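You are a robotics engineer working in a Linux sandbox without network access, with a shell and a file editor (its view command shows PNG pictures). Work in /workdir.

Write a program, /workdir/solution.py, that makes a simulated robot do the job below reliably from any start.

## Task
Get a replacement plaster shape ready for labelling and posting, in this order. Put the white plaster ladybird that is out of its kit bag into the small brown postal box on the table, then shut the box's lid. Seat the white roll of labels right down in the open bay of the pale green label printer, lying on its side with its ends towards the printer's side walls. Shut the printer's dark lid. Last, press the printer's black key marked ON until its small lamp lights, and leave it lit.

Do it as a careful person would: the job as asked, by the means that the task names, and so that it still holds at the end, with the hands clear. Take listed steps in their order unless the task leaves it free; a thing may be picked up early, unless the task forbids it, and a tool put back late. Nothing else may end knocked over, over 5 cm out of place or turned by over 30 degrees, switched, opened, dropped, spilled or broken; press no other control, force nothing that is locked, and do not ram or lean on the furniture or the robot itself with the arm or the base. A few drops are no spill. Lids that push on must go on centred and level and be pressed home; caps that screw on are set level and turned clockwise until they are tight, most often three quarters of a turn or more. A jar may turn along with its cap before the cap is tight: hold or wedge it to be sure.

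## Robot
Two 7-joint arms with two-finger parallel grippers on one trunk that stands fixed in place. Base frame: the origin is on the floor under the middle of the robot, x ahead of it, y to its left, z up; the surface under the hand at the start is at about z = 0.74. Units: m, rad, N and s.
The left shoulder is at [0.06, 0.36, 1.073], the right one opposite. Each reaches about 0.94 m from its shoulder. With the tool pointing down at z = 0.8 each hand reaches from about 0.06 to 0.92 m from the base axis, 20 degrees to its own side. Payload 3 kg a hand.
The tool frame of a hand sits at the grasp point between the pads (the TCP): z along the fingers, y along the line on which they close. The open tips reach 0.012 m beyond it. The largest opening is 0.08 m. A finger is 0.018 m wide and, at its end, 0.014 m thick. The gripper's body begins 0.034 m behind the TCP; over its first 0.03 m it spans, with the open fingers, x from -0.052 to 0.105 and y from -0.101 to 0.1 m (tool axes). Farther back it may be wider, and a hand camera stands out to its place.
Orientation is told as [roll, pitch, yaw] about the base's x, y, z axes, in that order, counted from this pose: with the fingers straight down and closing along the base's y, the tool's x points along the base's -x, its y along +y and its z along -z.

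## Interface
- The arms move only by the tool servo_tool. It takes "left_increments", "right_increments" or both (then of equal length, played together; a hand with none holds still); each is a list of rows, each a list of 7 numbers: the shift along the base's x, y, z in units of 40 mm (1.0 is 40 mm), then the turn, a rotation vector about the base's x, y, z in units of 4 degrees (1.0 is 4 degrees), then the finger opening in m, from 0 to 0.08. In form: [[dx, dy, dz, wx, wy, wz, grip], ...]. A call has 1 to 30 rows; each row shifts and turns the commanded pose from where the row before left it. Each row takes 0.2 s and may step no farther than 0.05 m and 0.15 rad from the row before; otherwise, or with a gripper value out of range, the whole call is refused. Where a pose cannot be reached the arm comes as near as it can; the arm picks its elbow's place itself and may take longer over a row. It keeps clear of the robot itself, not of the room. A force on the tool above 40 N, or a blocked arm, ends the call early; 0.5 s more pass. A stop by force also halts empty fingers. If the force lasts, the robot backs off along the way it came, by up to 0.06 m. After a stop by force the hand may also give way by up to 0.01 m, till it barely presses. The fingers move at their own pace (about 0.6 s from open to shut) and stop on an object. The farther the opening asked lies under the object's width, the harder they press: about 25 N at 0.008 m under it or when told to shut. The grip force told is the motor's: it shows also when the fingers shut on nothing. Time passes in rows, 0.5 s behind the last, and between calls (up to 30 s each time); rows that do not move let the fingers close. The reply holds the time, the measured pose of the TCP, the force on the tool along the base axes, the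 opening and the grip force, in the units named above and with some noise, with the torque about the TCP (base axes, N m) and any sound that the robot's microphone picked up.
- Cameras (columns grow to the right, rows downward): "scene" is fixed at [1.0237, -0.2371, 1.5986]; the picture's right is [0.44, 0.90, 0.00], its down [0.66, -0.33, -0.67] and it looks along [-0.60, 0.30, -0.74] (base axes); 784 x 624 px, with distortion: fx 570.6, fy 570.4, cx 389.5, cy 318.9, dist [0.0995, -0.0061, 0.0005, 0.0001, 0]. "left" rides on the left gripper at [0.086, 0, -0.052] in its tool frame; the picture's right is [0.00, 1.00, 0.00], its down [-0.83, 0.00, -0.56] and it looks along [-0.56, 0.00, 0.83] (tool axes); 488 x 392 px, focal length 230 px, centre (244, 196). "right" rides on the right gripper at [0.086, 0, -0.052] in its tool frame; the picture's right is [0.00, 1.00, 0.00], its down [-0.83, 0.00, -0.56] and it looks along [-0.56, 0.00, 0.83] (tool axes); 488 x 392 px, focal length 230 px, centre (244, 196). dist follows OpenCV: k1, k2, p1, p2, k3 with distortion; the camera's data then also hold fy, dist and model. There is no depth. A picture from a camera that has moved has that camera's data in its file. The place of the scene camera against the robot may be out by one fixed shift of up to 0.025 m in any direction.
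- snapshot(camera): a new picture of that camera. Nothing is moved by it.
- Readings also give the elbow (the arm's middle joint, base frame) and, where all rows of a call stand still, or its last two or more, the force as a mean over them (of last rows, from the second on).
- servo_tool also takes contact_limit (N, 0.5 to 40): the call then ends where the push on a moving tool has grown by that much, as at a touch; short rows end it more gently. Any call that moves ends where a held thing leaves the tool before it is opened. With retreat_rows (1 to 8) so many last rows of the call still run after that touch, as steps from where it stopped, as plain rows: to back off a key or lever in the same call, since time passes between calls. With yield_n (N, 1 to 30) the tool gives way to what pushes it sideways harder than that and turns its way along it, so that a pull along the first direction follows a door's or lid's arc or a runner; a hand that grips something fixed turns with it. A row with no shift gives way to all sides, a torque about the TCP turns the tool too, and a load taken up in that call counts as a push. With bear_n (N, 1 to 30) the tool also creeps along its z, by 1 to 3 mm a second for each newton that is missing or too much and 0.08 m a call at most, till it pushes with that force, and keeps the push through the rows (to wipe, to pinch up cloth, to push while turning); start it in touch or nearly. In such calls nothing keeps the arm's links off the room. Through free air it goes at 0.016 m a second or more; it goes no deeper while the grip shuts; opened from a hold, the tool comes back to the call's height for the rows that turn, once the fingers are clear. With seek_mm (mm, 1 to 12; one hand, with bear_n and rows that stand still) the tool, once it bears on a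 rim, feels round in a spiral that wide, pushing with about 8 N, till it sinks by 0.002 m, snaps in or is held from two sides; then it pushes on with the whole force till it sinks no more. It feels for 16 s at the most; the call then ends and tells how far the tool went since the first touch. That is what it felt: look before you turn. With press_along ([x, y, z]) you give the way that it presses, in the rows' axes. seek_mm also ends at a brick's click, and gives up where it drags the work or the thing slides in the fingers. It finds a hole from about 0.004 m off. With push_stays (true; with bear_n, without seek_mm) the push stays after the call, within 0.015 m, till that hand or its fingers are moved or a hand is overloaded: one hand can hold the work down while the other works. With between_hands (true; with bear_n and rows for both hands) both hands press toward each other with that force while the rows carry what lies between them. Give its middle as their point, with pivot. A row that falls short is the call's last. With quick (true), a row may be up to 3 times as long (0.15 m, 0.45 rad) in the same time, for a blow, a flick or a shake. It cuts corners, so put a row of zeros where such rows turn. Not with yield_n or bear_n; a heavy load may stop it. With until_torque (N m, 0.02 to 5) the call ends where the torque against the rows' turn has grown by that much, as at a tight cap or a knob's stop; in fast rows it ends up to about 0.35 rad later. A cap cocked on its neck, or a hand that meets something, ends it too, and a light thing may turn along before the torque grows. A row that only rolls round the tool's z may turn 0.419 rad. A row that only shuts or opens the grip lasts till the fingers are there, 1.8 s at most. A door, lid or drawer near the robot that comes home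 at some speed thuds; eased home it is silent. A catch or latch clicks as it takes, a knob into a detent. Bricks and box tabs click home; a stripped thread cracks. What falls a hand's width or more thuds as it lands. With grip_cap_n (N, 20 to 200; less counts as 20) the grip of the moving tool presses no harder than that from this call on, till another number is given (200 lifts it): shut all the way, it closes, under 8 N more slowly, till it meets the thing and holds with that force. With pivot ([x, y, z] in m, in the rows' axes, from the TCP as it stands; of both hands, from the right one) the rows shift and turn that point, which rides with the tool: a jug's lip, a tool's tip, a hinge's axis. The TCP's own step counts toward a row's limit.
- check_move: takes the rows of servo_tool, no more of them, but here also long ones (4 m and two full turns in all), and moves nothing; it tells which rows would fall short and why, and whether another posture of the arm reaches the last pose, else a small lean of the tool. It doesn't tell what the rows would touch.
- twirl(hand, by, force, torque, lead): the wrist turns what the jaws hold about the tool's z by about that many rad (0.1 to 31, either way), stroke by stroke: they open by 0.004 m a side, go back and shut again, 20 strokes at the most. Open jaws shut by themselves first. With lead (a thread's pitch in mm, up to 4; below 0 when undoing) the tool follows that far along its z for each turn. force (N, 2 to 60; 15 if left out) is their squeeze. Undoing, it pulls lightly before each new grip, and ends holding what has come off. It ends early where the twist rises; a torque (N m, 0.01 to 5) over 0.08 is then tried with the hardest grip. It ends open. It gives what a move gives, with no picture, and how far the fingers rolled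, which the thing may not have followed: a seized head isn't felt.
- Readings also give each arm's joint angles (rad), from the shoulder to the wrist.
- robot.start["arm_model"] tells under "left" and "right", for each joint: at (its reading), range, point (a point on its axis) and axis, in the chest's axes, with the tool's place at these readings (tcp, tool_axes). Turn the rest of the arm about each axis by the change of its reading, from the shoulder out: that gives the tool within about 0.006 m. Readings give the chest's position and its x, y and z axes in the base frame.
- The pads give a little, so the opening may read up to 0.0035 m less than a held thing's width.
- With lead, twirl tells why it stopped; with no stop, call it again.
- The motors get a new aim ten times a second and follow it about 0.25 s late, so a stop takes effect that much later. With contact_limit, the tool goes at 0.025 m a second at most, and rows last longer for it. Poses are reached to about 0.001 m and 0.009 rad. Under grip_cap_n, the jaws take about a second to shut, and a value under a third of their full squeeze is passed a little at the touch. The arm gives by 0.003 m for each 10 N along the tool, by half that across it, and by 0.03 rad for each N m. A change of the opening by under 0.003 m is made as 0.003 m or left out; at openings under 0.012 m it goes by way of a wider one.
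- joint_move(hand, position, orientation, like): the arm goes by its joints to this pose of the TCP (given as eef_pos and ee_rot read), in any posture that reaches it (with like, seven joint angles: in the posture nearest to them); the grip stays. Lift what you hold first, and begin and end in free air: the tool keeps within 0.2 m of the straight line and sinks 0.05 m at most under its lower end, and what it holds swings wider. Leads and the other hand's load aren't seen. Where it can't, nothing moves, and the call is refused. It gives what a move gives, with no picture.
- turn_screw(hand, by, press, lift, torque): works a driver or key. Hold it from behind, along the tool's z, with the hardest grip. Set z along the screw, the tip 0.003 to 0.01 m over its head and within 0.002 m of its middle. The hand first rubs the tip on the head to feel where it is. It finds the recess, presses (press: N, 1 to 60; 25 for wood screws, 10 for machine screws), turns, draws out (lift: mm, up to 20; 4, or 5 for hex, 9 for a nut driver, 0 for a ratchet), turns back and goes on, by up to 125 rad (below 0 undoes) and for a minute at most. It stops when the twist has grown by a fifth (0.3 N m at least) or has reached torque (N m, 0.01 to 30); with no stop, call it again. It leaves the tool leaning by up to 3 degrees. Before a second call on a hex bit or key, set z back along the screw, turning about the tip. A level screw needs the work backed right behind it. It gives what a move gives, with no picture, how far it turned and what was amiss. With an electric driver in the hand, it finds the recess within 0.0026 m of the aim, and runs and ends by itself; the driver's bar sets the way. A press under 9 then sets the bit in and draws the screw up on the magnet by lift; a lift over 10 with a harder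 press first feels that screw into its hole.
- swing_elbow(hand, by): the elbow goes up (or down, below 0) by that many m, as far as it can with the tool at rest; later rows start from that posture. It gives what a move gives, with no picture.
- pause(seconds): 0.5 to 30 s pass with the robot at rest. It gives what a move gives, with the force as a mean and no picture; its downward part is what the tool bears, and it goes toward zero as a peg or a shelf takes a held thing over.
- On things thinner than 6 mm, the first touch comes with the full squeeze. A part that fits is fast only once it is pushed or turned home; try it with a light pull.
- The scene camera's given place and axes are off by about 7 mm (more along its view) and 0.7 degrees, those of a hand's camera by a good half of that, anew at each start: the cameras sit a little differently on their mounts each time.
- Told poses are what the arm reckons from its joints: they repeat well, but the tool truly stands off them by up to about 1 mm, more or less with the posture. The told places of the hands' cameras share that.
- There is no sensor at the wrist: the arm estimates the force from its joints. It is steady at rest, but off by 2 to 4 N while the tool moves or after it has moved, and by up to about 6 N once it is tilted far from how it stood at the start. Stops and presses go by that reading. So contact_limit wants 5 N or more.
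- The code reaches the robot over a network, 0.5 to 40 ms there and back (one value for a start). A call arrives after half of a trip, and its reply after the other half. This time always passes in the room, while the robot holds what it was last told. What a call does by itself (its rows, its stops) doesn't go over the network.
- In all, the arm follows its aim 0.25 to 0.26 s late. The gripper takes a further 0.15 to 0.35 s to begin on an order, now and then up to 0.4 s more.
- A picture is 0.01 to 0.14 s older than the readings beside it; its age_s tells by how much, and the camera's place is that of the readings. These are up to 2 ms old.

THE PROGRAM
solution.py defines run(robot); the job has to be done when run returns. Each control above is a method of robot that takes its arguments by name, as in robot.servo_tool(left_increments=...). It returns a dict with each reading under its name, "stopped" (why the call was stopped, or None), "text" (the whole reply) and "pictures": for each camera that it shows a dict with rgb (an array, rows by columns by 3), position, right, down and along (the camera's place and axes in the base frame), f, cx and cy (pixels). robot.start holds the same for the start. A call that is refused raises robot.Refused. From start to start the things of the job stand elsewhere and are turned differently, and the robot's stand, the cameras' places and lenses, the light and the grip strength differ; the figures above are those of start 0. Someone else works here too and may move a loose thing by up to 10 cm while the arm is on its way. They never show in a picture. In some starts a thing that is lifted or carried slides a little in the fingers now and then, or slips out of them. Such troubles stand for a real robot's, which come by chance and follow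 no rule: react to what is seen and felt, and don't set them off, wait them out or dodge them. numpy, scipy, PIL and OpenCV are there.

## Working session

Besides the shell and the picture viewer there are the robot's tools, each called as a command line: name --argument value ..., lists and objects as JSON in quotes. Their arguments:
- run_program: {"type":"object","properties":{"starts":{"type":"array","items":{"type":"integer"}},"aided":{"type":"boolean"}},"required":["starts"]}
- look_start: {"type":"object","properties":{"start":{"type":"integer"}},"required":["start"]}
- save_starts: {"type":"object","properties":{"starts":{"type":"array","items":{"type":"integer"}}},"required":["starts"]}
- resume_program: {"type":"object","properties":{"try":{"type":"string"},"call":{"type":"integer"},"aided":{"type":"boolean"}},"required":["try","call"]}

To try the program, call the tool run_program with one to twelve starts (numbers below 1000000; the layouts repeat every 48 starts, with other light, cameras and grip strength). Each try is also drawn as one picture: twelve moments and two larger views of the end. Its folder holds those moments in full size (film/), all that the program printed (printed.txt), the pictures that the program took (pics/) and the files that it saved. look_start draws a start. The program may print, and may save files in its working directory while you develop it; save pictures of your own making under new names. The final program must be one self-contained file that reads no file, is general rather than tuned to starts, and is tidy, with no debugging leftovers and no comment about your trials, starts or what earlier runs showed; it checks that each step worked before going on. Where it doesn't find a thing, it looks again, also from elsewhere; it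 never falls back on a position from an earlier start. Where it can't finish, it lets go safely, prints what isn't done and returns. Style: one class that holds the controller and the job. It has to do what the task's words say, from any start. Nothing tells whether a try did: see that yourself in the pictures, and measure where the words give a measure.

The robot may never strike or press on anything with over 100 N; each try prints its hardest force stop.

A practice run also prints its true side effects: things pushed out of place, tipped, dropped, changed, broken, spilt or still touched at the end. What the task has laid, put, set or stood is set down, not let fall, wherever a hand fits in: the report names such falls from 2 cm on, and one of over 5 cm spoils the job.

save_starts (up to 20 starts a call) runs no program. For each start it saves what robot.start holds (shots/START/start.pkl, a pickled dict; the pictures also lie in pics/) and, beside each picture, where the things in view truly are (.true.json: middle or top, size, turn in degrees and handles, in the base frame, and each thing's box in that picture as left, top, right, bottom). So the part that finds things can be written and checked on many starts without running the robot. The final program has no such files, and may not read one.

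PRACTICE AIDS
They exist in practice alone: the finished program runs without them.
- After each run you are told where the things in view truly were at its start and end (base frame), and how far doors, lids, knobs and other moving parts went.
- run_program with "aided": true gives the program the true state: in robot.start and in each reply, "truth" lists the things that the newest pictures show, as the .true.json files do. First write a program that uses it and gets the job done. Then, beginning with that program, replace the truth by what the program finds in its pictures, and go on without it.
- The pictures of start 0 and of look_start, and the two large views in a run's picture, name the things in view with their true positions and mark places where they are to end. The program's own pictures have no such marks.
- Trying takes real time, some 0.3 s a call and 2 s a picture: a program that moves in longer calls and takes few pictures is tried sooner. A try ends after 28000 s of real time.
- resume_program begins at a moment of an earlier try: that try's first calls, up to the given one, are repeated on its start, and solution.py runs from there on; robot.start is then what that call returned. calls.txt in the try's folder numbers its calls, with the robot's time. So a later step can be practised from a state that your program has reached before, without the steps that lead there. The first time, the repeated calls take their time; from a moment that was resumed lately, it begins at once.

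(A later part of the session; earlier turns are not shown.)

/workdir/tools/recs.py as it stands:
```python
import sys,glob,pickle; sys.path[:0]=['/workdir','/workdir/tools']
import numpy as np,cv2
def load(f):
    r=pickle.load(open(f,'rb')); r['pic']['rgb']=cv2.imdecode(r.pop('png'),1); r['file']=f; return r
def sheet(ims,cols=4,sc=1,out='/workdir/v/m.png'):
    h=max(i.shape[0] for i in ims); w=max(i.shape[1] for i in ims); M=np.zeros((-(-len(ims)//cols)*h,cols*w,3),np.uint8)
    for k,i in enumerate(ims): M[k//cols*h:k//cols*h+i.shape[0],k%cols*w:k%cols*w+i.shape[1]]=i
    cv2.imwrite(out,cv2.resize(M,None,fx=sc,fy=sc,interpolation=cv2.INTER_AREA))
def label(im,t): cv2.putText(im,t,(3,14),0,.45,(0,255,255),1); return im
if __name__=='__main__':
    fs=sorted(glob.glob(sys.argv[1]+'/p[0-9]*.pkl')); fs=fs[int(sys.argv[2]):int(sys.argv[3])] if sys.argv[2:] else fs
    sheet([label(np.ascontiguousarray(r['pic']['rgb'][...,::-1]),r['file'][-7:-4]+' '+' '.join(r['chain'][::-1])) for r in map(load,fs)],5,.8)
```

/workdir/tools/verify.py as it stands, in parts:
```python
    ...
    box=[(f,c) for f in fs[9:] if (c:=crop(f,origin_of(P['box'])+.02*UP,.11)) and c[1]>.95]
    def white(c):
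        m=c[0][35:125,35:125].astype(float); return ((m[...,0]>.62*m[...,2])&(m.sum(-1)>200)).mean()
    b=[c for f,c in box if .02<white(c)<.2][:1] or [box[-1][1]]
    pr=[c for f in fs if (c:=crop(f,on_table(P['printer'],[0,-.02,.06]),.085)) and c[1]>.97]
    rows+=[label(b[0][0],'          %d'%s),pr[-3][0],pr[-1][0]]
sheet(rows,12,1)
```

View /workdir/v/m.png

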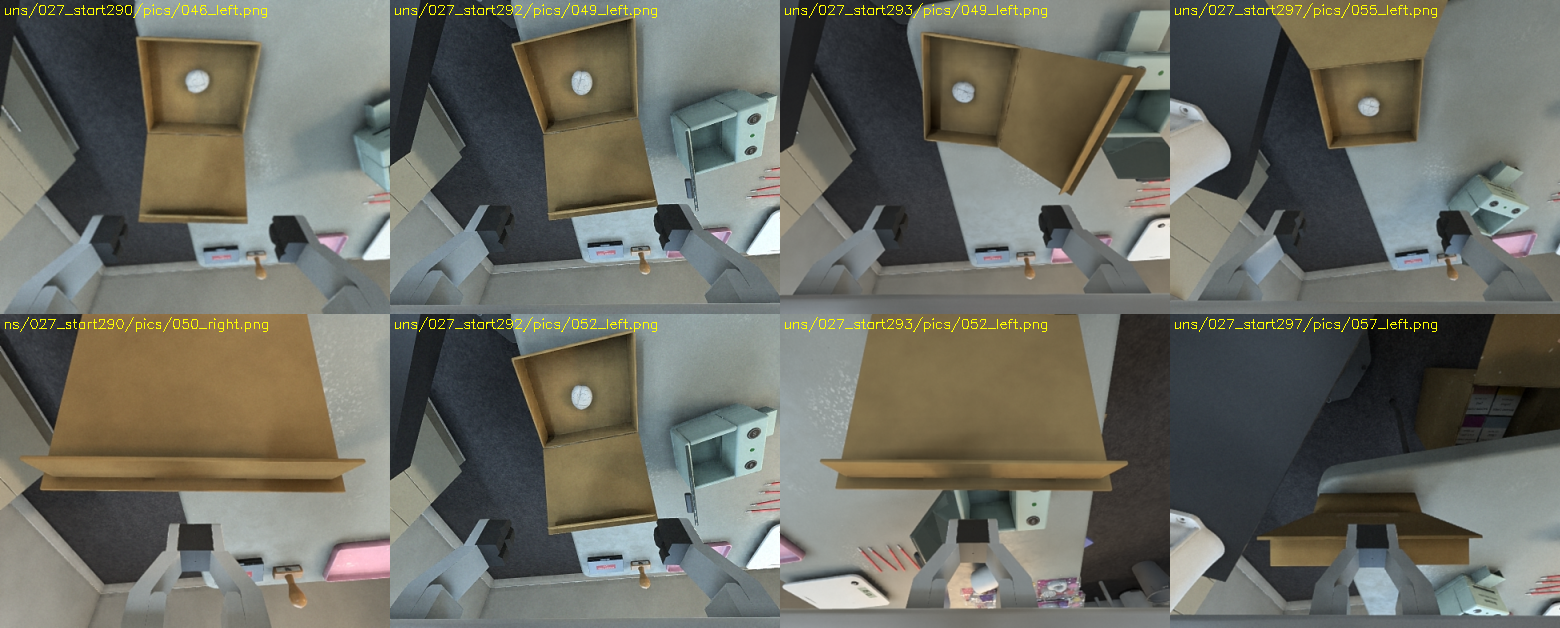

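run_program --starts '[300,301,302,303,304,305,306,307,308,309,310,311]'

```text
start 300: the program ran to its end; ended at 179 s after 92 calls; force stops 0; side effects: none; picture: runs/028_start300/film.png
truly, at the start (base frame, m): plaster ladybird middle [0.691, 0.332, 0.746], turned -11.0 degrees; postal box top [0.433, -0.023, 0.743], turned -8.0 degrees; postal box lid middle [0.449, 0.092, 0.845], turned to 130.0 degrees (shut 0.0, open 130.0); label roll middle [0.538, 0.197, 0.764], turned -178.0 degrees; label roll bay top [0.661, 0.004, 0.752], turned -135.0 degrees; printer lid middle [0.698, -0.034, 0.848], turned to 110.0 degrees (shut 0.0, open 110.0); printer power key middle [0.643, 0.064, 0.81], slid to -0.0 (shut 0.0, open 0.002); printer print key middle [0.601, 0.021, 0.81], slid to -0.0 (shut 0.0, open 0.002); pink paint lid middle [0.759, 0.443, 0.756], turned to -0.0 degrees (shut 0.0, open 150.0); postal box middle [0.433, -0.023, 0.762], turned -8.0 degrees; blue paint lid middle [0.867, 0.331, 0.774], turned to -0.0 degrees (shut 0.0, open 150.0); peach paint lid middle [0.836, 0.366, 0.756], turned to -0.0 degrees (shut 0.0, open 150.0); plaster heart ring middle [0.795, 0.426, 0.747], turned -134.0 degrees; ring painting kit middle [0.799, 0.432, 0.749], turned -137.0 degrees; red and pink paint strip middle [0.774, 0.454, 0.748], turned -142.0 degrees; label printer middle [0.632, 0.033, 0.775], turned -135.0 degrees
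truly, at the end (base frame, m): postal box lid middle [0.431, -0.032, 0.785], turned to -0.0 degrees (shut 0.0, open 130.0); label roll middle [0.663, 0.002, 0.776], turned -135.0 degrees; label roll bay top [0.661, 0.004, 0.752], turned -135.0 degrees; printer lid middle [0.662, 0.003, 0.813], turned to -0.0 degrees (shut 0.0, open 110.0); printer power key middle [0.643, 0.064, 0.81], slid to -0.0 (shut 0.0, open 0.002)
truly, parts that move: postal box lid turns from 0 (shut) to 130 (open) degrees: 130 at the start, -0 to 130 on the way, -0 at the end; printer lid turns from 0 (shut) to 110 (open) degrees: 110 at the start, -0 to 110 on the way, -0 at the end; printer power key slides from 0 (shut) to 2 (open) mm: -0 at the start, -0 to 1.2 on the way, -0 at the end; printer print key slides from 0 (shut) to 2 (open) mm: -0 at the start, -0 to -0 on the way, -0 at the end; pink paint lid turns from 0 (shut) to 150 (open) degrees: -0 at the start, -0 to -0 on the way, -0 at the end; blue paint lid turns from 0 (shut) to 150 (open) degrees: -0 at the start, -0 to -0 on the way, -0 at the end; peach paint lid turns from 0 (shut) to 150 (open) degrees: -0 at the start, -0 to -0 on the way, -0 at the end; kitchen scale tare button slides from 0 (shut) to 2 (open) mm: -0 at the start, -0 to -0 on the way, -0 at the end
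Done: find the things
Done: put the ladybird into the box
Done: shut the box
Done: seat the roll in the printer
Done: shut the printer
Done: switch the printer on

start 301: the program ran to its end; ended at 185 s after 91 calls; force stops 0; side effects: none; picture: runs/028_start301/film.png
truly, at the start (base frame, m): plaster ladybird middle [0.644, 0.112, 0.746], turned 96.0 degrees; postal box top [0.48, 0.047, 0.743], turned 115.0 degrees; postal box lid middle [0.375, -0.001, 0.845], turned to 130.0 degrees (shut 0.0, open 130.0); label roll middle [0.658, 0.194, 0.764], turned -36.0 degrees; label roll bay top [0.676, -0.014, 0.752], turned -5.0 degrees; printer lid middle [0.681, 0.039, 0.848], turned to 110.0 degrees (shut 0.0, open 110.0); printer power key middle [0.641, -0.066, 0.81], slid to -0.0 (shut 0.0, open 0.002); printer print key middle [0.701, -0.071, 0.81], slid to -0.0 (shut 0.0, open 0.002); label printer middle [0.672, -0.055, 0.775], turned -5.0 degrees; postal box middle [0.48, 0.047, 0.762], turned 115.0 degrees
truly, at the end (base frame, m): postal box lid middle [0.491, 0.052, 0.785], turned to -0.0 degrees (shut 0.0, open 130.0); printer lid middle [0.677, -0.014, 0.813], turned to -0.0 degrees (shut 0.0, open 110.0); printer power key middle [0.641, -0.066, 0.81], slid to -0.0 (shut 0.0, open 0.002)
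truly, parts that move: postal box lid turns from 0 (shut) to 130 (open) degrees: 130 at the start, -0 to 130 on the way, -0 at the end; printer lid turns from 0 (shut) to 110 (open) degrees: 110 at the start, -0 to 110 on the way, -0 at the end; printer power key slides from 0 (shut) to 2 (open) mm: -0 at the start, -0 to 1.2 on the way, -0 at the end; printer print key slides from 0 (shut) to 2 (open) mm: -0 at the start, -0 to -0 on the way, -0 at the end; kitchen scale tare button slides from 0 (shut) to 2 (open) mm: -0 at the start, -0 to -0 on the way, -0 at the end; pink paint lid turns from 0 (shut) to 150 (open) degrees: -0 at the start, -0 to -0 on the way, -0 at the end; self-seal flap turns from 0 (shut) to 165 (open) degrees: 0 at the start, 0 to 0 on the way, 0 at the end; blue paint lid turns from 0 (shut) to 150 (open) degrees: -0 at the start, -0 to -0 on the way, -0 at the end
Done: find the things
Done: put the ladybird into the box
Done: shut the box
Done: seat the roll in the printer
Done: shut the printer
Done: switch the printer on

start 302: the program ran to its end; ended at 208 s after 96 calls; force stops 0; side effects: none; picture: runs/028_start302/film.png
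truly, at the start (base frame, m): plaster ladybird middle [0.691, 0.267, 0.746], turned -15.0 degrees; postal box top [0.32, -0.072, 0.743], turned 109.0 degrees; postal box lid middle [0.21, -0.109, 0.845], turned to 130.0 degrees (shut 0.0, open 130.0); label roll middle [0.731, -0.079, 0.764], turned -71.0 degrees; label roll bay top [0.544, -0.042, 0.752], turned 143.0 degrees; printer lid middle [0.512, -0.084, 0.848], turned to 110.0 degrees (shut 0.0, open 110.0); printer power key middle [0.601, -0.016, 0.81], slid to -0.0 (shut 0.0, open 0.002); printer print key middle [0.554, 0.02, 0.81], slid to -0.0 (shut 0.0, open 0.002); label printer middle [0.569, -0.009, 0.775], turned 143.0 degrees; crimson and blue paint strip middle [0.845, 0.306, 0.766], turned -138.0 degrees; large dotted plaster heart middle [0.864, 0.28, 0.765], turned -134.0 degrees; pink paint lid middle [0.724, 0.407, 0.756], turned to -0.0 degrees (shut 0.0, open 150.0); plaster sweetheart plaque middle [0.829, 0.313, 0.747], turned -134.0 degrees; lips painting kit middle [0.874, 0.289, 0.767], turned -132.0 degrees; self-seal flap middle [0.799, 0.357, 0.749], turned to 0.0 degrees (shut 0.0, open 165.0); red and peach paint strip middle [0.815, 0.341, 0.748], turned -142.0 degrees
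truly, at the end (base frame, m): postal box top [0.321, -0.073, 0.743], turned 109.0 degrees; postal box lid middle [0.329, -0.07, 0.785], turned to -0.0 degrees (shut 0.0, open 130.0); label roll middle [0.549, -0.037, 0.776], turned -37.0 degrees; printer lid middle [0.544, -0.042, 0.813], turned to -0.0 degrees (shut 0.0, open 110.0); printer power key middle [0.601, -0.016, 0.81], slid to -0.0 (shut 0.0, open 0.002)
truly, parts that move: postal box lid turns from 0 (shut) to 130 (open) degrees: 130 at the start, -0 to 130 on the way, -0 at the end; printer lid turns from 0 (shut) to 110 (open) degrees: 110 at the start, -0 to 110 on the way, -0 at the end; printer power key slides from 0 (shut) to 2 (open) mm: -0 at the start, -0 to 1.2 on the way, -0 at the end; printer print key slides from 0 (shut) to 2 (open) mm: -0 at the start, -0 to -0 on the way, -0 at the end; pink paint lid turns from 0 (shut) to 150 (open) degrees: -0 at the start, -0 to -0 on the way, -0 at the end; self-seal flap turns from 0 (shut) to 165 (open) degrees: 0 at the start, 0 to 0 on the way, 0 at the end; ink pad lid turns from 0 (shut) to 165 (open) degrees: -0 at the start, -0 to -0 on the way, -0 at the end; kitchen scale tare button slides from 0 (shut) to 2 (open) mm: -0 at the start, -0 to -0 on the way, -0 at the end
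Done: find the things
Done: put the ladybird into the box
Done: shut the box
Done: seat the roll in the printer
Done: shut the printer
Done: switch the printer on

start 303: the program ran to its end; ended at 195 s after 102 calls; force stops 0; side effects: none; picture: runs/028_start303/film.png
truly, at the start (base frame, m): plaster ladybird middle [0.585, 0.242, 0.746], turned -140.0 degrees; postal box top [0.397, -0.1, 0.743], turned -129.0 degrees; postal box lid middle [0.486, -0.172, 0.845], turned to 130.0 degrees (shut 0.0, open 130.0); label roll middle [0.74, 0.086, 0.764], turned 83.0 degrees; label roll bay top [0.487, 0.073, 0.752], turned 97.0 degrees; printer lid middle [0.435, 0.067, 0.848], turned to 110.0 degrees (shut 0.0, open 110.0); printer power key middle [0.545, 0.05, 0.81], slid to -0.0 (shut 0.0, open 0.002); printer print key middle [0.538, 0.11, 0.81], slid to -0.0 (shut 0.0, open 0.002); label printer middle [0.528, 0.078, 0.775], turned 97.0 degrees; rubber stamp middle [0.856, -0.389, 0.779], turned -135.0 degrees; ink pad lid middle [0.762, -0.45, 0.755], turned to -0.0 degrees (shut 0.0, open 165.0); ink pad middle [0.764, -0.452, 0.747], turned -135.0 degrees; postal box middle [0.397, -0.1, 0.762], turned -129.0 degrees; sorting tray middle [0.962, -0.254, 0.748], turned -135.0 degrees; mini paint brush middle [0.91, -0.002, 0.742], turned -127.0 degrees; mini paint brush middle [0.928, -0.026, 0.742], turned -137.0 degrees
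truly, at the end (base frame, m): postal box top [0.396, -0.099, 0.743], turned -129.0 degrees; postal box lid middle [0.39, -0.094, 0.785], turned to -0.0 degrees (shut 0.0, open 130.0); printer lid middle [0.487, 0.073, 0.813], turned to -0.0 degrees (shut 0.0, open 110.0); printer power key middle [0.545, 0.05, 0.81], slid to -0.0 (shut 0.0, open 0.002)
truly, parts that move: postal box lid turns from 0 (shut) to 130 (open) degrees: 130 at the start, -0 to 130 on the way, -0 at the end; printer lid turns from 0 (shut) to 110 (open) degrees: 110 at the start, -0 to 110 on the way, -0 at the end; printer power key slides from 0 (shut) to 2 (open) mm: -0 at the start, -0 to 1.1 on the way, -0 at the end; printer print key slides from 0 (shut) to 2 (open) mm: -0 at the start, -0 to -0 on the way, -0 at the end; ink pad lid turns from 0 (shut) to 165 (open) degrees: -0 at the start, -0 to -0 on the way, -0 at the end; kitchen scale tare button slides from 0 (shut) to 2 (open) mm: -0 at the start, -0 to -0 on the way, -0 at the end; self-seal flap turns from 0 (shut) to 165 (open) degrees: 0 at the start, 0 to 0 on the way, 0 at the end; peach paint lid turns from 0 (shut) to 150 (open) degrees: -0 at the start, -0 to -0 on the way, -0 at the end
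Done: find the things
Done: put the ladybird into the box
Done: shut the box
The roll slipped out of the fingers.
Done: seat the roll in the printer
Done: shut the printer
Done: switch the printer on

start 304: the program ran to its end; ended at 194 s after 91 calls; force stops 0; side effects: none; picture: runs/028_start304/film.png
truly, at the start (base frame, m): plaster ladybird middle [0.65, 0.216, 0.746], turned -160.0 degrees; postal box top [0.455, -0.078, 0.743], turned 26.0 degrees; postal box lid middle [0.405, 0.026, 0.845], turned to 130.0 degrees (shut 0.0, open 130.0); label roll middle [0.756, 0.246, 0.764], turned 132.0 degrees; label roll bay top [0.639, -0.013, 0.752], turned 87.0 degrees; printer lid middle [0.586, -0.01, 0.848], turned to 110.0 degrees (shut 0.0, open 110.0); printer power key middle [0.692, -0.046, 0.81], slid to -0.0 (shut 0.0, open 0.002); printer print key middle [0.696, 0.013, 0.81], slid to -0.0 (shut 0.0, open 0.002); ink pad lid middle [0.762, -0.45, 0.755], turned to -0.0 degrees (shut 0.0, open 165.0); ink pad middle [0.764, -0.452, 0.747], turned -135.0 degrees; postal box middle [0.455, -0.078, 0.762], turned 26.0 degrees; label printer middle [0.68, -0.016, 0.775], turned 87.0 degrees; rubber stamp middle [0.856, -0.389, 0.779], turned -135.0 degrees
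truly, at the end (base frame, m): postal box top [0.456, -0.079, 0.743], turned 26.0 degrees; postal box lid middle [0.459, -0.086, 0.785], turned to -0.0 degrees (shut 0.0, open 130.0); label roll middle [0.634, -0.014, 0.776], turned -93.0 degrees; printer lid middle [0.639, -0.014, 0.813], turned to -0.0 degrees (shut 0.0, open 110.0); printer power key middle [0.692, -0.047, 0.81], slid to -0.0 (shut 0.0, open 0.002)
truly, parts that move: postal box lid turns from 0 (shut) to 130 (open) degrees: 130 at the start, -0 to 130 on the way, -0 at the end; printer lid turns from 0 (shut) to 110 (open) degrees: 110 at the start, -0 to 110 on the way, -0 at the end; printer power key slides from 0 (shut) to 2 (open) mm: -0 at the start, -0 to 1.2 on the way, -0 at the end; printer print key slides from 0 (shut) to 2 (open) mm: -0 at the start, -0 to -0 on the way, -0 at the end; ink pad lid turns from 0 (shut) to 165 (open) degrees: -0 at the start, -0 to -0 on the way, -0 at the end; blue paint lid turns from 0 (shut) to 150 (open) degrees: -0 at the start, -0 to -0 on the way, -0 at the end; kitchen scale tare button slides from 0 (shut) to 2 (open) mm: -0 at the start, -0 to -0 on the way, -0 at the end; peach paint lid turns from 0 (shut) to 150 (open) degrees: -0 at the start, -0 to -0 on the way, -0 at the end
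Done: find the things
Done: put the ladybird into the box
Done: shut the box
Done: seat the roll in the printer
Done: shut the printer
Done: switch the printer on

start 305: the program ran to its end; ended at 194 s after 93 calls; force stops 0; side effects: none; picture: runs/028_start305/film.png
truly, at the start (base frame, m): plaster ladybird middle [0.84, 0.176, 0.746], turned 63.0 degrees; postal box top [0.419, -0.2, 0.743], turned 163.0 degrees; postal box lid middle [0.386, -0.31, 0.845], turned to 130.0 degrees (shut 0.0, open 130.0); label roll middle [0.745, 0.147, 0.764], turned -158.0 degrees; label roll bay top [0.538, 0.017, 0.752], turned 120.0 degrees; printer lid middle [0.493, -0.009, 0.848], turned to 110.0 degrees (shut 0.0, open 110.0); printer power key middle [0.601, 0.019, 0.81], slid to -0.0 (shut 0.0, open 0.002); printer print key middle [0.571, 0.071, 0.81], slid to -0.0 (shut 0.0, open 0.002); postal box middle [0.419, -0.2, 0.762], turned 163.0 degrees; label printer middle [0.574, 0.038, 0.775], turned 120.0 degrees
truly, at the end (base frame, m): postal box top [0.421, -0.195, 0.743], turned 163.0 degrees; postal box lid middle [0.424, -0.187, 0.785], turned to -0.0 degrees (shut 0.0, open 130.0); printer lid middle [0.538, 0.017, 0.813], turned to -0.0 degrees (shut 0.0, open 110.0); printer power key middle [0.601, 0.019, 0.81], slid to -0.0 (shut 0.0, open 0.002)
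truly, parts that move: postal box lid turns from 0 (shut) to 130 (open) degrees: 130 at the start, -0 to 130 on the way, -0 at the end; printer lid turns from 0 (shut) to 110 (open) degrees: 110 at the start, -0 to 110 on the way, -0 at the end; printer power key slides from 0 (shut) to 2 (open) mm: -0 at the start, -0 to 1.2 on the way, -0 at the end; printer print key slides from 0 (shut) to 2 (open) mm: -0 at the start, -0 to -0 on the way, -0 at the end; blue paint lid turns from 0 (shut) to 150 (open) degrees: -0 at the start, -0 to -0 on the way, -0 at the end; peach paint lid turns from 0 (shut) to 150 (open) degrees: -0 at the start, -0 to -0 on the way, -0 at the end; crimson paint lid turns from 0 (shut) to 150 (open) degrees: -0 at the start, -0 to -0 on the way, -0 at the end; self-seal flap turns from 0 (shut) to 165 (open) degrees: 0 at the start, 0 to 0 on the way, 0 at the end
Done: find the things
Done: put the ladybird into the box
Done: shut the box
Done: seat the roll in the printer
Done: shut the printer
Done: switch the printer on

start 306: the program ran to its end; ended at 203 s after 103 calls; force stops 0; side effects: none; picture: runs/028_start306/film.png
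truly, at the start (base frame, m): plaster ladybird middle [0.747, 0.228, 0.746], turned 102.0 degrees; postal box top [0.494, -0.148, 0.743], turned 88.0 degrees; postal box lid middle [0.378, -0.144, 0.845], turned to 130.0 degrees (shut 0.0, open 130.0); label roll middle [0.898, 0.113, 0.764], turned 12.0 degrees; label roll bay top [0.705, 0.03, 0.752], turned -11.0 degrees; printer lid middle [0.715, 0.081, 0.848], turned to 110.0 degrees (shut 0.0, open 110.0); printer power key middle [0.666, -0.019, 0.81], slid to -0.0 (shut 0.0, open 0.002); postal box middle [0.494, -0.148, 0.762], turned 88.0 degrees; printer print key middle [0.725, -0.03, 0.81], slid to -0.0 (shut 0.0, open 0.002); label printer middle [0.698, -0.011, 0.775], turned -11.0 degrees
truly, at the end (base frame, m): postal box top [0.495, -0.149, 0.743], turned 88.0 degrees; postal box lid middle [0.503, -0.149, 0.785], turned to -0.0 degrees (shut 0.0, open 130.0); printer lid middle [0.706, 0.03, 0.813], turned to -0.0 degrees (shut 0.0, open 110.0); printer power key middle [0.666, -0.019, 0.81], slid to -0.0 (shut 0.0, open 0.002)
truly, parts that move: postal box lid turns from 0 (shut) to 130 (open) degrees: 130 at the start, -0 to 130 on the way, -0 at the end; printer lid turns from 0 (shut) to 110 (open) degrees: 110 at the start, -0 to 110 on the way, -0 at the end; printer power key slides from 0 (shut) to 2 (open) mm: -0 at the start, -0 to 1.2 on the way, -0 at the end; printer print key slides from 0 (shut) to 2 (open) mm: -0 at the start, -0 to -0 on the way, -0 at the end; peach paint lid turns from 0 (shut) to 150 (open) degrees: -0 at the start, -0 to -0 on the way, -0 at the end; pink paint lid turns from 0 (shut) to 150 (open) degrees: -0 at the start, -0 to -0 on the way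, -0 at the end; self-seal flap turns from 0 (shut) to 165 (open) degrees: 0 at the start, 0 to 0 on the way, 0 at the end; blue paint lid turns from 0 (shut) to 150 (open) degrees: -0 at the start, -0 to -0 on the way, -0 at the end
Done: find the things
Done: put the ladybird into the box
Done: shut the box
Done: seat the roll in the printer
Done: shut the printer
Done: switch the printer on

start 307: the program ran to its end; ended at 191 s after 92 calls; force stops 0; side effects: none; picture: runs/028_start307/film.png
truly, at the start (base frame, m): plaster ladybird middle [0.814, 0.184, 0.746], turned -115.0 degrees; postal box top [0.585, -0.018, 0.743], turned 65.0 degrees; postal box lid middle [0.48, 0.031, 0.845], turned to 130.0 degrees (shut 0.0, open 130.0); label roll middle [0.764, 0.074, 0.764], turned 77.0 degrees; label roll bay top [0.737, -0.121, 0.752], turned -57.0 degrees; printer lid middle [0.782, -0.093, 0.848], turned to 110.0 degrees (shut 0.0, open 110.0); printer power key middle [0.675, -0.126, 0.81], slid to -0.0 (shut 0.0, open 0.002); printer print key middle [0.707, -0.176, 0.81], slid to -0.0 (shut 0.0, open 0.002); label printer middle [0.702, -0.144, 0.775], turned -57.0 degrees
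truly, at the end (base frame, m): postal box lid middle [0.593, -0.021, 0.785], turned to -0.0 degrees (shut 0.0, open 130.0); label roll middle [0.74, -0.121, 0.776], turned 123.0 degrees; printer lid middle [0.738, -0.121, 0.813], turned to -0.0 degrees (shut 0.0, open 110.0); printer power key middle [0.675, -0.126, 0.81], slid to -0.0 (shut 0.0, open 0.002)
truly, parts that move: postal box lid turns from 0 (shut) to 130 (open) degrees: 130 at the start, -0 to 130 on the way, -0 at the end; printer lid turns from 0 (shut) to 110 (open) degrees: 110 at the start, -0 to 110 on the way, -0 at the end; printer power key slides from 0 (shut) to 2 (open) mm: -0 at the start, -0 to 1.1 on the way, -0 at the end; printer print key slides from 0 (shut) to 2 (open) mm: -0 at the start, -0 to -0 on the way, -0 at the end; blue paint lid turns from 0 (shut) to 150 (open) degrees: -0 at the start, -0 to -0 on the way, -0 at the end; peach paint lid turns from 0 (shut) to 150 (open) degrees: -0 at the start, -0 to -0 on the way, -0 at the end; crimson paint lid turns from 0 (shut) to 150 (open) degrees: -0 at the start, -0 to -0 on the way, -0 at the end; kitchen scale tare button slides from 0 (shut) to 2 (open) mm: -0 at the start, -0 to -0 on the way, -0 at the end
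Done: find the things
Done: put the ladybird into the box
Done: shut the box
Done: seat the roll in the printer
Done: shut the printer
Done: switch the printer on

start 308: the program ran to its end; ended at 182 s after 95 calls; force stops 0; side effects: none; picture: runs/028_start308/film.png
truly, at the start (base frame, m): plaster ladybird middle [0.777, 0.34, 0.746], turned 126.0 degrees; postal box top [0.542, -0.06, 0.743], turned -151.0 degrees; postal box lid middle [0.598, -0.161, 0.845], turned to 130.0 degrees (shut 0.0, open 130.0); label roll middle [0.737, 0.245, 0.764], turned 81.0 degrees; label roll bay top [0.62, 0.143, 0.752], turned 36.0 degrees; printer lid middle [0.59, 0.186, 0.848], turned to 110.0 degrees (shut 0.0, open 110.0); printer power key middle [0.628, 0.081, 0.81], slid to -0.0 (shut 0.0, open 0.002); postal box middle [0.542, -0.06, 0.762], turned -151.0 degrees; printer print key middle [0.677, 0.116, 0.81], slid to -0.0 (shut 0.0, open 0.002); label printer middle [0.645, 0.11, 0.775], turned 36.0 degrees
truly, at the end (base frame, m): postal box top [0.541, -0.056, 0.743], turned -151.0 degrees; postal box lid middle [0.537, -0.049, 0.785], turned to -0.0 degrees (shut 0.0, open 130.0); printer lid middle [0.621, 0.143, 0.813], turned to -0.0 degrees (shut 0.0, open 110.0); printer power key middle [0.629, 0.081, 0.81], slid to -0.0 (shut 0.0, open 0.002)
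truly, parts that move: postal box lid turns from 0 (shut) to 130 (open) degrees: 130 at the start, -0 to 130 on the way, -0 at the end; printer lid turns from 0 (shut) to 110 (open) degrees: 110 at the start, -0 to 110 on the way, -0 at the end; printer power key slides from 0 (shut) to 2 (open) mm: -0 at the start, -0 to 1.1 on the way, -0 at the end; printer print key slides from 0 (shut) to 2 (open) mm: -0 at the start, -0 to -0 on the way, -0 at the end; ink pad lid turns from 0 (shut) to 165 (open) degrees: -0 at the start, -0 to -0 on the way, -0 at the end; pink paint lid turns from 0 (shut) to 150 (open) degrees: -0 at the start, -0 to -0 on the way, -0 at the end; self-seal flap turns from 0 (shut) to 165 (open) degrees: 0 at the start, 0 to 0 on the way, 0 at the end; red paint lid turns from 0 (shut) to 150 (open) degrees: -0 at the start, -0 to -0 on the way, -0 at the end
Done: find the things
Done: put the ladybird into the box
Done: shut the box
Done: seat the roll in the printer
Done: shut the printer
Done: switch the printer on

start 309: the program ran to its end; ended at 188 s after 90 calls; force stops 0; side effects: none; picture: runs/028_start309/film.png
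truly, at the start (base frame, m): plaster ladybird middle [0.559, 0.295, 0.746], turned 39.0 degrees; postal box top [0.365, -0.125, 0.743], turned -5.0 degrees; postal box lid middle [0.375, -0.01, 0.845], turned to 130.0 degrees (shut 0.0, open 130.0); label roll middle [0.631, 0.211, 0.764], turned 166.0 degrees; label roll bay top [0.747, 0.054, 0.752], turned -36.0 degrees; printer lid middle [0.777, 0.097, 0.848], turned to 110.0 degrees (shut 0.0, open 110.0); printer power key middle [0.69, 0.027, 0.81], slid to -0.0 (shut 0.0, open 0.002); crimson and blue paint strip middle [0.481, 0.414, 0.766], turned -93.0 degrees; large dotted plaster heart middle [0.513, 0.409, 0.765], turned -89.0 degrees; lips painting kit middle [0.514, 0.422, 0.767], turned -87.0 degrees; printer print key middle [0.739, -0.008, 0.81], slid to -0.0 (shut 0.0, open 0.002); plaster sweetheart plaque middle [0.465, 0.407, 0.747], turned -89.0 degrees; self-seal flap middle [0.413, 0.417, 0.749], turned to 0.0 degrees (shut 0.0, open 165.0); sweetheart painting kit middle [0.465, 0.419, 0.749], turned -93.0 degrees; red and peach paint strip middle [0.435, 0.418, 0.748], turned -97.0 degrees; self-seal flap middle [0.567, 0.425, 0.767], turned to 0.0 degrees (shut 0.0, open 165.0)
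truly, at the end (base frame, m): postal box top [0.365, -0.126, 0.743], turned -5.0 degrees; postal box lid middle [0.364, -0.134, 0.785], turned to -0.0 degrees (shut 0.0, open 130.0); printer lid middle [0.748, 0.054, 0.813], turned to -0.0 degrees (shut 0.0, open 110.0); printer power key middle [0.691, 0.026, 0.81], slid to -0.0 (shut 0.0, open 0.002); frame painting kit middle [0.384, 0.506, 0.767], turned -91.0 degrees; self-seal flap middle [0.438, 0.505, 0.767], turned to 0.0 degrees (shut 0.0, open 165.0); plaster heart frame middle [0.384, 0.507, 0.765], turned -89.0 degrees; plaster clasp heart middle [0.417, 0.52, 0.765], turned -89.0 degrees; magenta and lilac paint strip middle [0.35, 0.504, 0.766], turned -93.0 degrees; lilac and green paint strip middle [0.473, 0.508, 0.766], turned -89.0 degrees; mini paint brush middle [0.386, 0.541, 0.761], turned -178.0 degrees; crimson and blue paint strip middle [0.481, 0.414, 0.766], turned -93.0 degrees; butterfly painting kit middle [0.505, 0.514, 0.767], turned -88.0 degrees; medium dotted plaster heart middle [0.498, 0.514, 0.765], turned -89.0 degrees; red paint lid middle [0.328, 0.436, 0.756], turned to -0.0 degrees (shut 0.0, open 150.0); lips painting kit middle [0.514, 0.422, 0.767], turned -87.0 degrees
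truly, parts that move: postal box lid turns from 0 (shut) to 130 (open) degrees: 130 at the start, -0 to 130 on the way, -0 at the end; printer lid turns from 0 (shut) to 110 (open) degrees: 110 at the start, -0 to 110 on the way, -0 at the end; printer power key slides from 0 (shut) to 2 (open) mm: -0 at the start, -0 to 1.4 on the way, -0 at the end; printer print key slides from 0 (shut) to 2 (open) mm: -0 at the start, -0 to -0 on the way, -0 at the end; self-seal flap turns from 0 (shut) to 165 (open) degrees: 0 at the start, 0 to 0 on the way, 0 at the end; self-seal flap turns from 0 (shut) to 165 (open) degrees: 0 at the start, 0 to 0 on the way, 0 at the end; magenta paint lid turns from 0 (shut) to 150 (open) degrees: -0 at the start, -0 to -0 on the way, -0 at the end; self-seal flap turns from 0 (shut) to 165 (open) degrees: 0 at the start, 0 to 0 on the way, 0 at the end
Done: find the things
Done: put the ladybird into the box
Done: shut the box
Done: seat the roll in the printer
Done: shut the printer
Done: switch the printer on

start 310: the program ran to its end; ended at 218 s after 110 calls; force stops 0; side effects: none; picture: runs/028_start310/film.png
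truly, at the start (base frame, m): plaster ladybird middle [0.597, 0.276, 0.746], turned 106.0 degrees; postal box top [0.469, -0.108, 0.743], turned -173.0 degrees; postal box lid middle [0.482, -0.223, 0.845], turned to 130.0 degrees (shut 0.0, open 130.0); label roll middle [0.725, 0.26, 0.764], turned 146.0 degrees; label roll bay top [0.717, 0.098, 0.752], turned -31.0 degrees; printer lid middle [0.745, 0.143, 0.848], turned to 110.0 degrees (shut 0.0, open 110.0); printer power key middle [0.663, 0.067, 0.81], slid to -0.0 (shut 0.0, open 0.002); postal box middle [0.469, -0.108, 0.762], turned -173.0 degrees; printer print key middle [0.714, 0.035, 0.81], slid to -0.0 (shut 0.0, open 0.002); label printer middle [0.696, 0.062, 0.775], turned -31.0 degrees; red and pink paint strip middle [0.774, 0.454, 0.748], turned -142.0 degrees; plaster heart ring middle [0.795, 0.426, 0.747], turned -134.0 degrees; peach paint lid middle [0.836, 0.366, 0.756], turned to -0.0 degrees (shut 0.0, open 150.0); blue paint lid middle [0.867, 0.331, 0.774], turned to -0.0 degrees (shut 0.0, open 150.0); ring painting kit middle [0.799, 0.432, 0.749], turned -137.0 degrees; red paint lid middle [0.788, 0.465, 0.756], turned to -0.0 degrees (shut 0.0, open 150.0)
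truly, at the end (base frame, m): postal box top [0.469, -0.104, 0.743], turned -173.0 degrees; postal box lid middle [0.468, -0.096, 0.785], turned to -0.0 degrees (shut 0.0, open 130.0); printer lid middle [0.718, 0.098, 0.813], turned to -0.0 degrees (shut 0.0, open 110.0); printer power key middle [0.663, 0.067, 0.81], slid to -0.0 (shut 0.0, open 0.002)
truly, parts that move: postal box lid turns from 0 (shut) to 130 (open) degrees: 130 at the start, -0 to 130 on the way, -0 at the end; printer lid turns from 0 (shut) to 110 (open) degrees: 110 at the start, -0 to 110 on the way, -0 at the end; printer power key slides from 0 (shut) to 2 (open) mm: -0 at the start, -0 to 1.2 on the way, -0 at the end; printer print key slides from 0 (shut) to 2 (open) mm: -0 at the start, -0 to -0 on the way, -0 at the end; peach paint lid turns from 0 (shut) to 150 (open) degrees: -0 at the start, -0 to -0 on the way, -0 at the end; blue paint lid turns from 0 (shut) to 150 (open) degrees: -0 at the start, -0 to -0 on the way, -0 at the end; red paint lid turns from 0 (shut) to 150 (open) degrees: -0 at the start, -0 to -0 on the way, -0 at the end; crimson paint lid turns from 0 (shut) to 150 (open) degrees: -0 at the start, -0 to -0 on the way, -0 at the end
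Done: find the things
Done: put the ladybird into the box
Done: shut the box
The roll slipped out of the fingers.
Done: seat the roll in the printer
Done: shut the printer
Done: switch the printer on

start 311: the program ran to its end; ended at 196 s after 95 calls; force stops 0; side effects: none; picture: runs/028_start311/film.png
truly, at the start (base frame, m): plaster ladybird middle [0.895, 0.203, 0.746], turned -165.0 degrees; postal box top [0.54, -0.189, 0.743], turned -141.0 degrees; postal box lid middle [0.612, -0.278, 0.845], turned to 130.0 degrees (shut 0.0, open 130.0); label roll middle [0.804, 0.236, 0.764], turned -44.0 degrees; label roll bay top [0.682, -0.008, 0.752], turned 147.0 degrees; printer lid middle [0.654, -0.052, 0.848], turned to 110.0 degrees (shut 0.0, open 110.0); printer power key middle [0.737, 0.022, 0.81], slid to -0.0 (shut 0.0, open 0.002); printer print key middle [0.687, 0.054, 0.81], slid to -0.0 (shut 0.0, open 0.002); postal box middle [0.54, -0.189, 0.762], turned -141.0 degrees; label printer middle [0.705, 0.027, 0.775], turned 147.0 degrees; ink pad lid middle [0.868, -0.486, 0.755], turned to -0.0 degrees (shut 0.0, open 165.0)
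truly, at the end (base frame, m): postal box top [0.538, -0.187, 0.743], turned -141.0 degrees; postal box lid middle [0.533, -0.18, 0.785], turned to -0.0 degrees (shut 0.0, open 130.0); label roll middle [0.681, -0.011, 0.776], turned 148.0 degrees; printer lid middle [0.683, -0.01, 0.813], turned to -0.0 degrees (shut 0.0, open 110.0); printer power key middle [0.738, 0.021, 0.81], slid to -0.0 (shut 0.0, open 0.002)
truly, parts that move: postal box lid turns from 0 (shut) to 130 (open) degrees: 130 at the start, -0 to 130 on the way, -0 at the end; printer lid turns from 0 (shut) to 110 (open) degrees: 110 at the start, -0 to 110 on the way, -0 at the end; printer power key slides from 0 (shut) to 2 (open) mm: -0 at the start, -0 to 1.4 on the way, -0 at the end; printer print key slides from 0 (shut) to 2 (open) mm: -0 at the start, -0 to -0 on the way, -0 at the end; ink pad lid turns from 0 (shut) to 165 (open) degrees: -0 at the start, -0 to -0 on the way, -0 at the end; pink paint lid turns from 0 (shut) to 150 (open) degrees: -0 at the start, -0 to -0 on the way, -0 at the end; self-seal flap turns from 0 (shut) to 165 (open) degrees: 0 at the start, 0 to 0 on the way, 0 at the end; crimson paint lid turns from 0 (shut) to 150 (open) degrees: -0 at the start, -0 to -0 on the way, -0 at the end
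Done: find the things
Done: put the ladybird into the box
Done: shut the box
Done: seat the roll in the printer
Done: shut the printer
Done: switch the printer on
```

```bash
cd /workdir && head -70 runs/028_start303/calls.txt | cut -c1-150 | tail -40
```

```text
31 77.9 s servo_tool
32 78.8 s servo_tool
33 80.0 s servo_tool
34 81.9 s servo_tool
35 83.2 s servo_tool
36 83.3 s snapshot
37 84.3 s servo_tool
38 84.4 s snapshot
39 87.8 s servo_tool
40 87.8 s snapshot
41 90.0 s servo_tool
42 96.5 s servo_tool
43 98.9 s servo_tool
44 101.2 s servo_tool
45 102.1 s servo_tool
46 104.8 s servo_tool
47 105.9 s servo_tool
48 107.5 s servo_tool
49 107.5 s snapshot
50 110.3 s servo_tool
51 110.3 s snapshot
52 111.9 s servo_tool
53 112.0 s snapshot
54 114.6 s servo_tool
55 116.1 s servo_tool
56 116.1 s snapshot
57 118.1 s servo_tool
58 119.0 s servo_tool
59 120.6 s servo_tool
60 122.3 s servo_tool
61 122.3 s snapshot
62 123.7 s pause
63 123.8 s snapshot
64 125.7 s servo_tool
65 125.7 s snapshot
66 128.4 s servo_tool
67 129.9 s servo_tool
68 129.9 s snapshot
69 132.0 s servo_tool
70 132.9 s servo_tool
```

```bash
cd /workdir && python3 - <<'E'
s=open('tools/verify.py').read()
s=s.replace("""    def white(c):
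        m=c[0][35:125,35:125].astype(float); return ((m[...,0]>.62*m[...,2])&(m.sum(-1)>200)).mean()
    b=[c for f,c in box if .02<white(c)<.2][:1] or [box[-1][1]]
""","""    def white(c):
        m=cv2.GaussianBlur(c[0][35:125,35:125],(0,0),2).astype(float); r=m[...,0]/(m[...,2]+1)
        k=((r>np.median(r)+.25)&(m.sum(-1)>np.median(m.sum(-1))*1.25)).astype(np.uint8)
        n,l,st,ce=cv2.connectedComponentsWithStats(k)
        return max([a for x,y,w,h,a in st[1:] if x>0 and y>0 and x+w<90 and y+h<90 and a>.6*w*h and .6<w/h<1.6]+[0])
    b=[c for f,c in box if 150<white(c)<1200][:1] or [box[-1][1]]
""")
open('tools/verify.py','w').write(s)
E
OMP_NUM_THREADS=1 OPENBLAS_NUM_THREADS=1 python3 tools/verify.py 028
```

```text
(no output)
```

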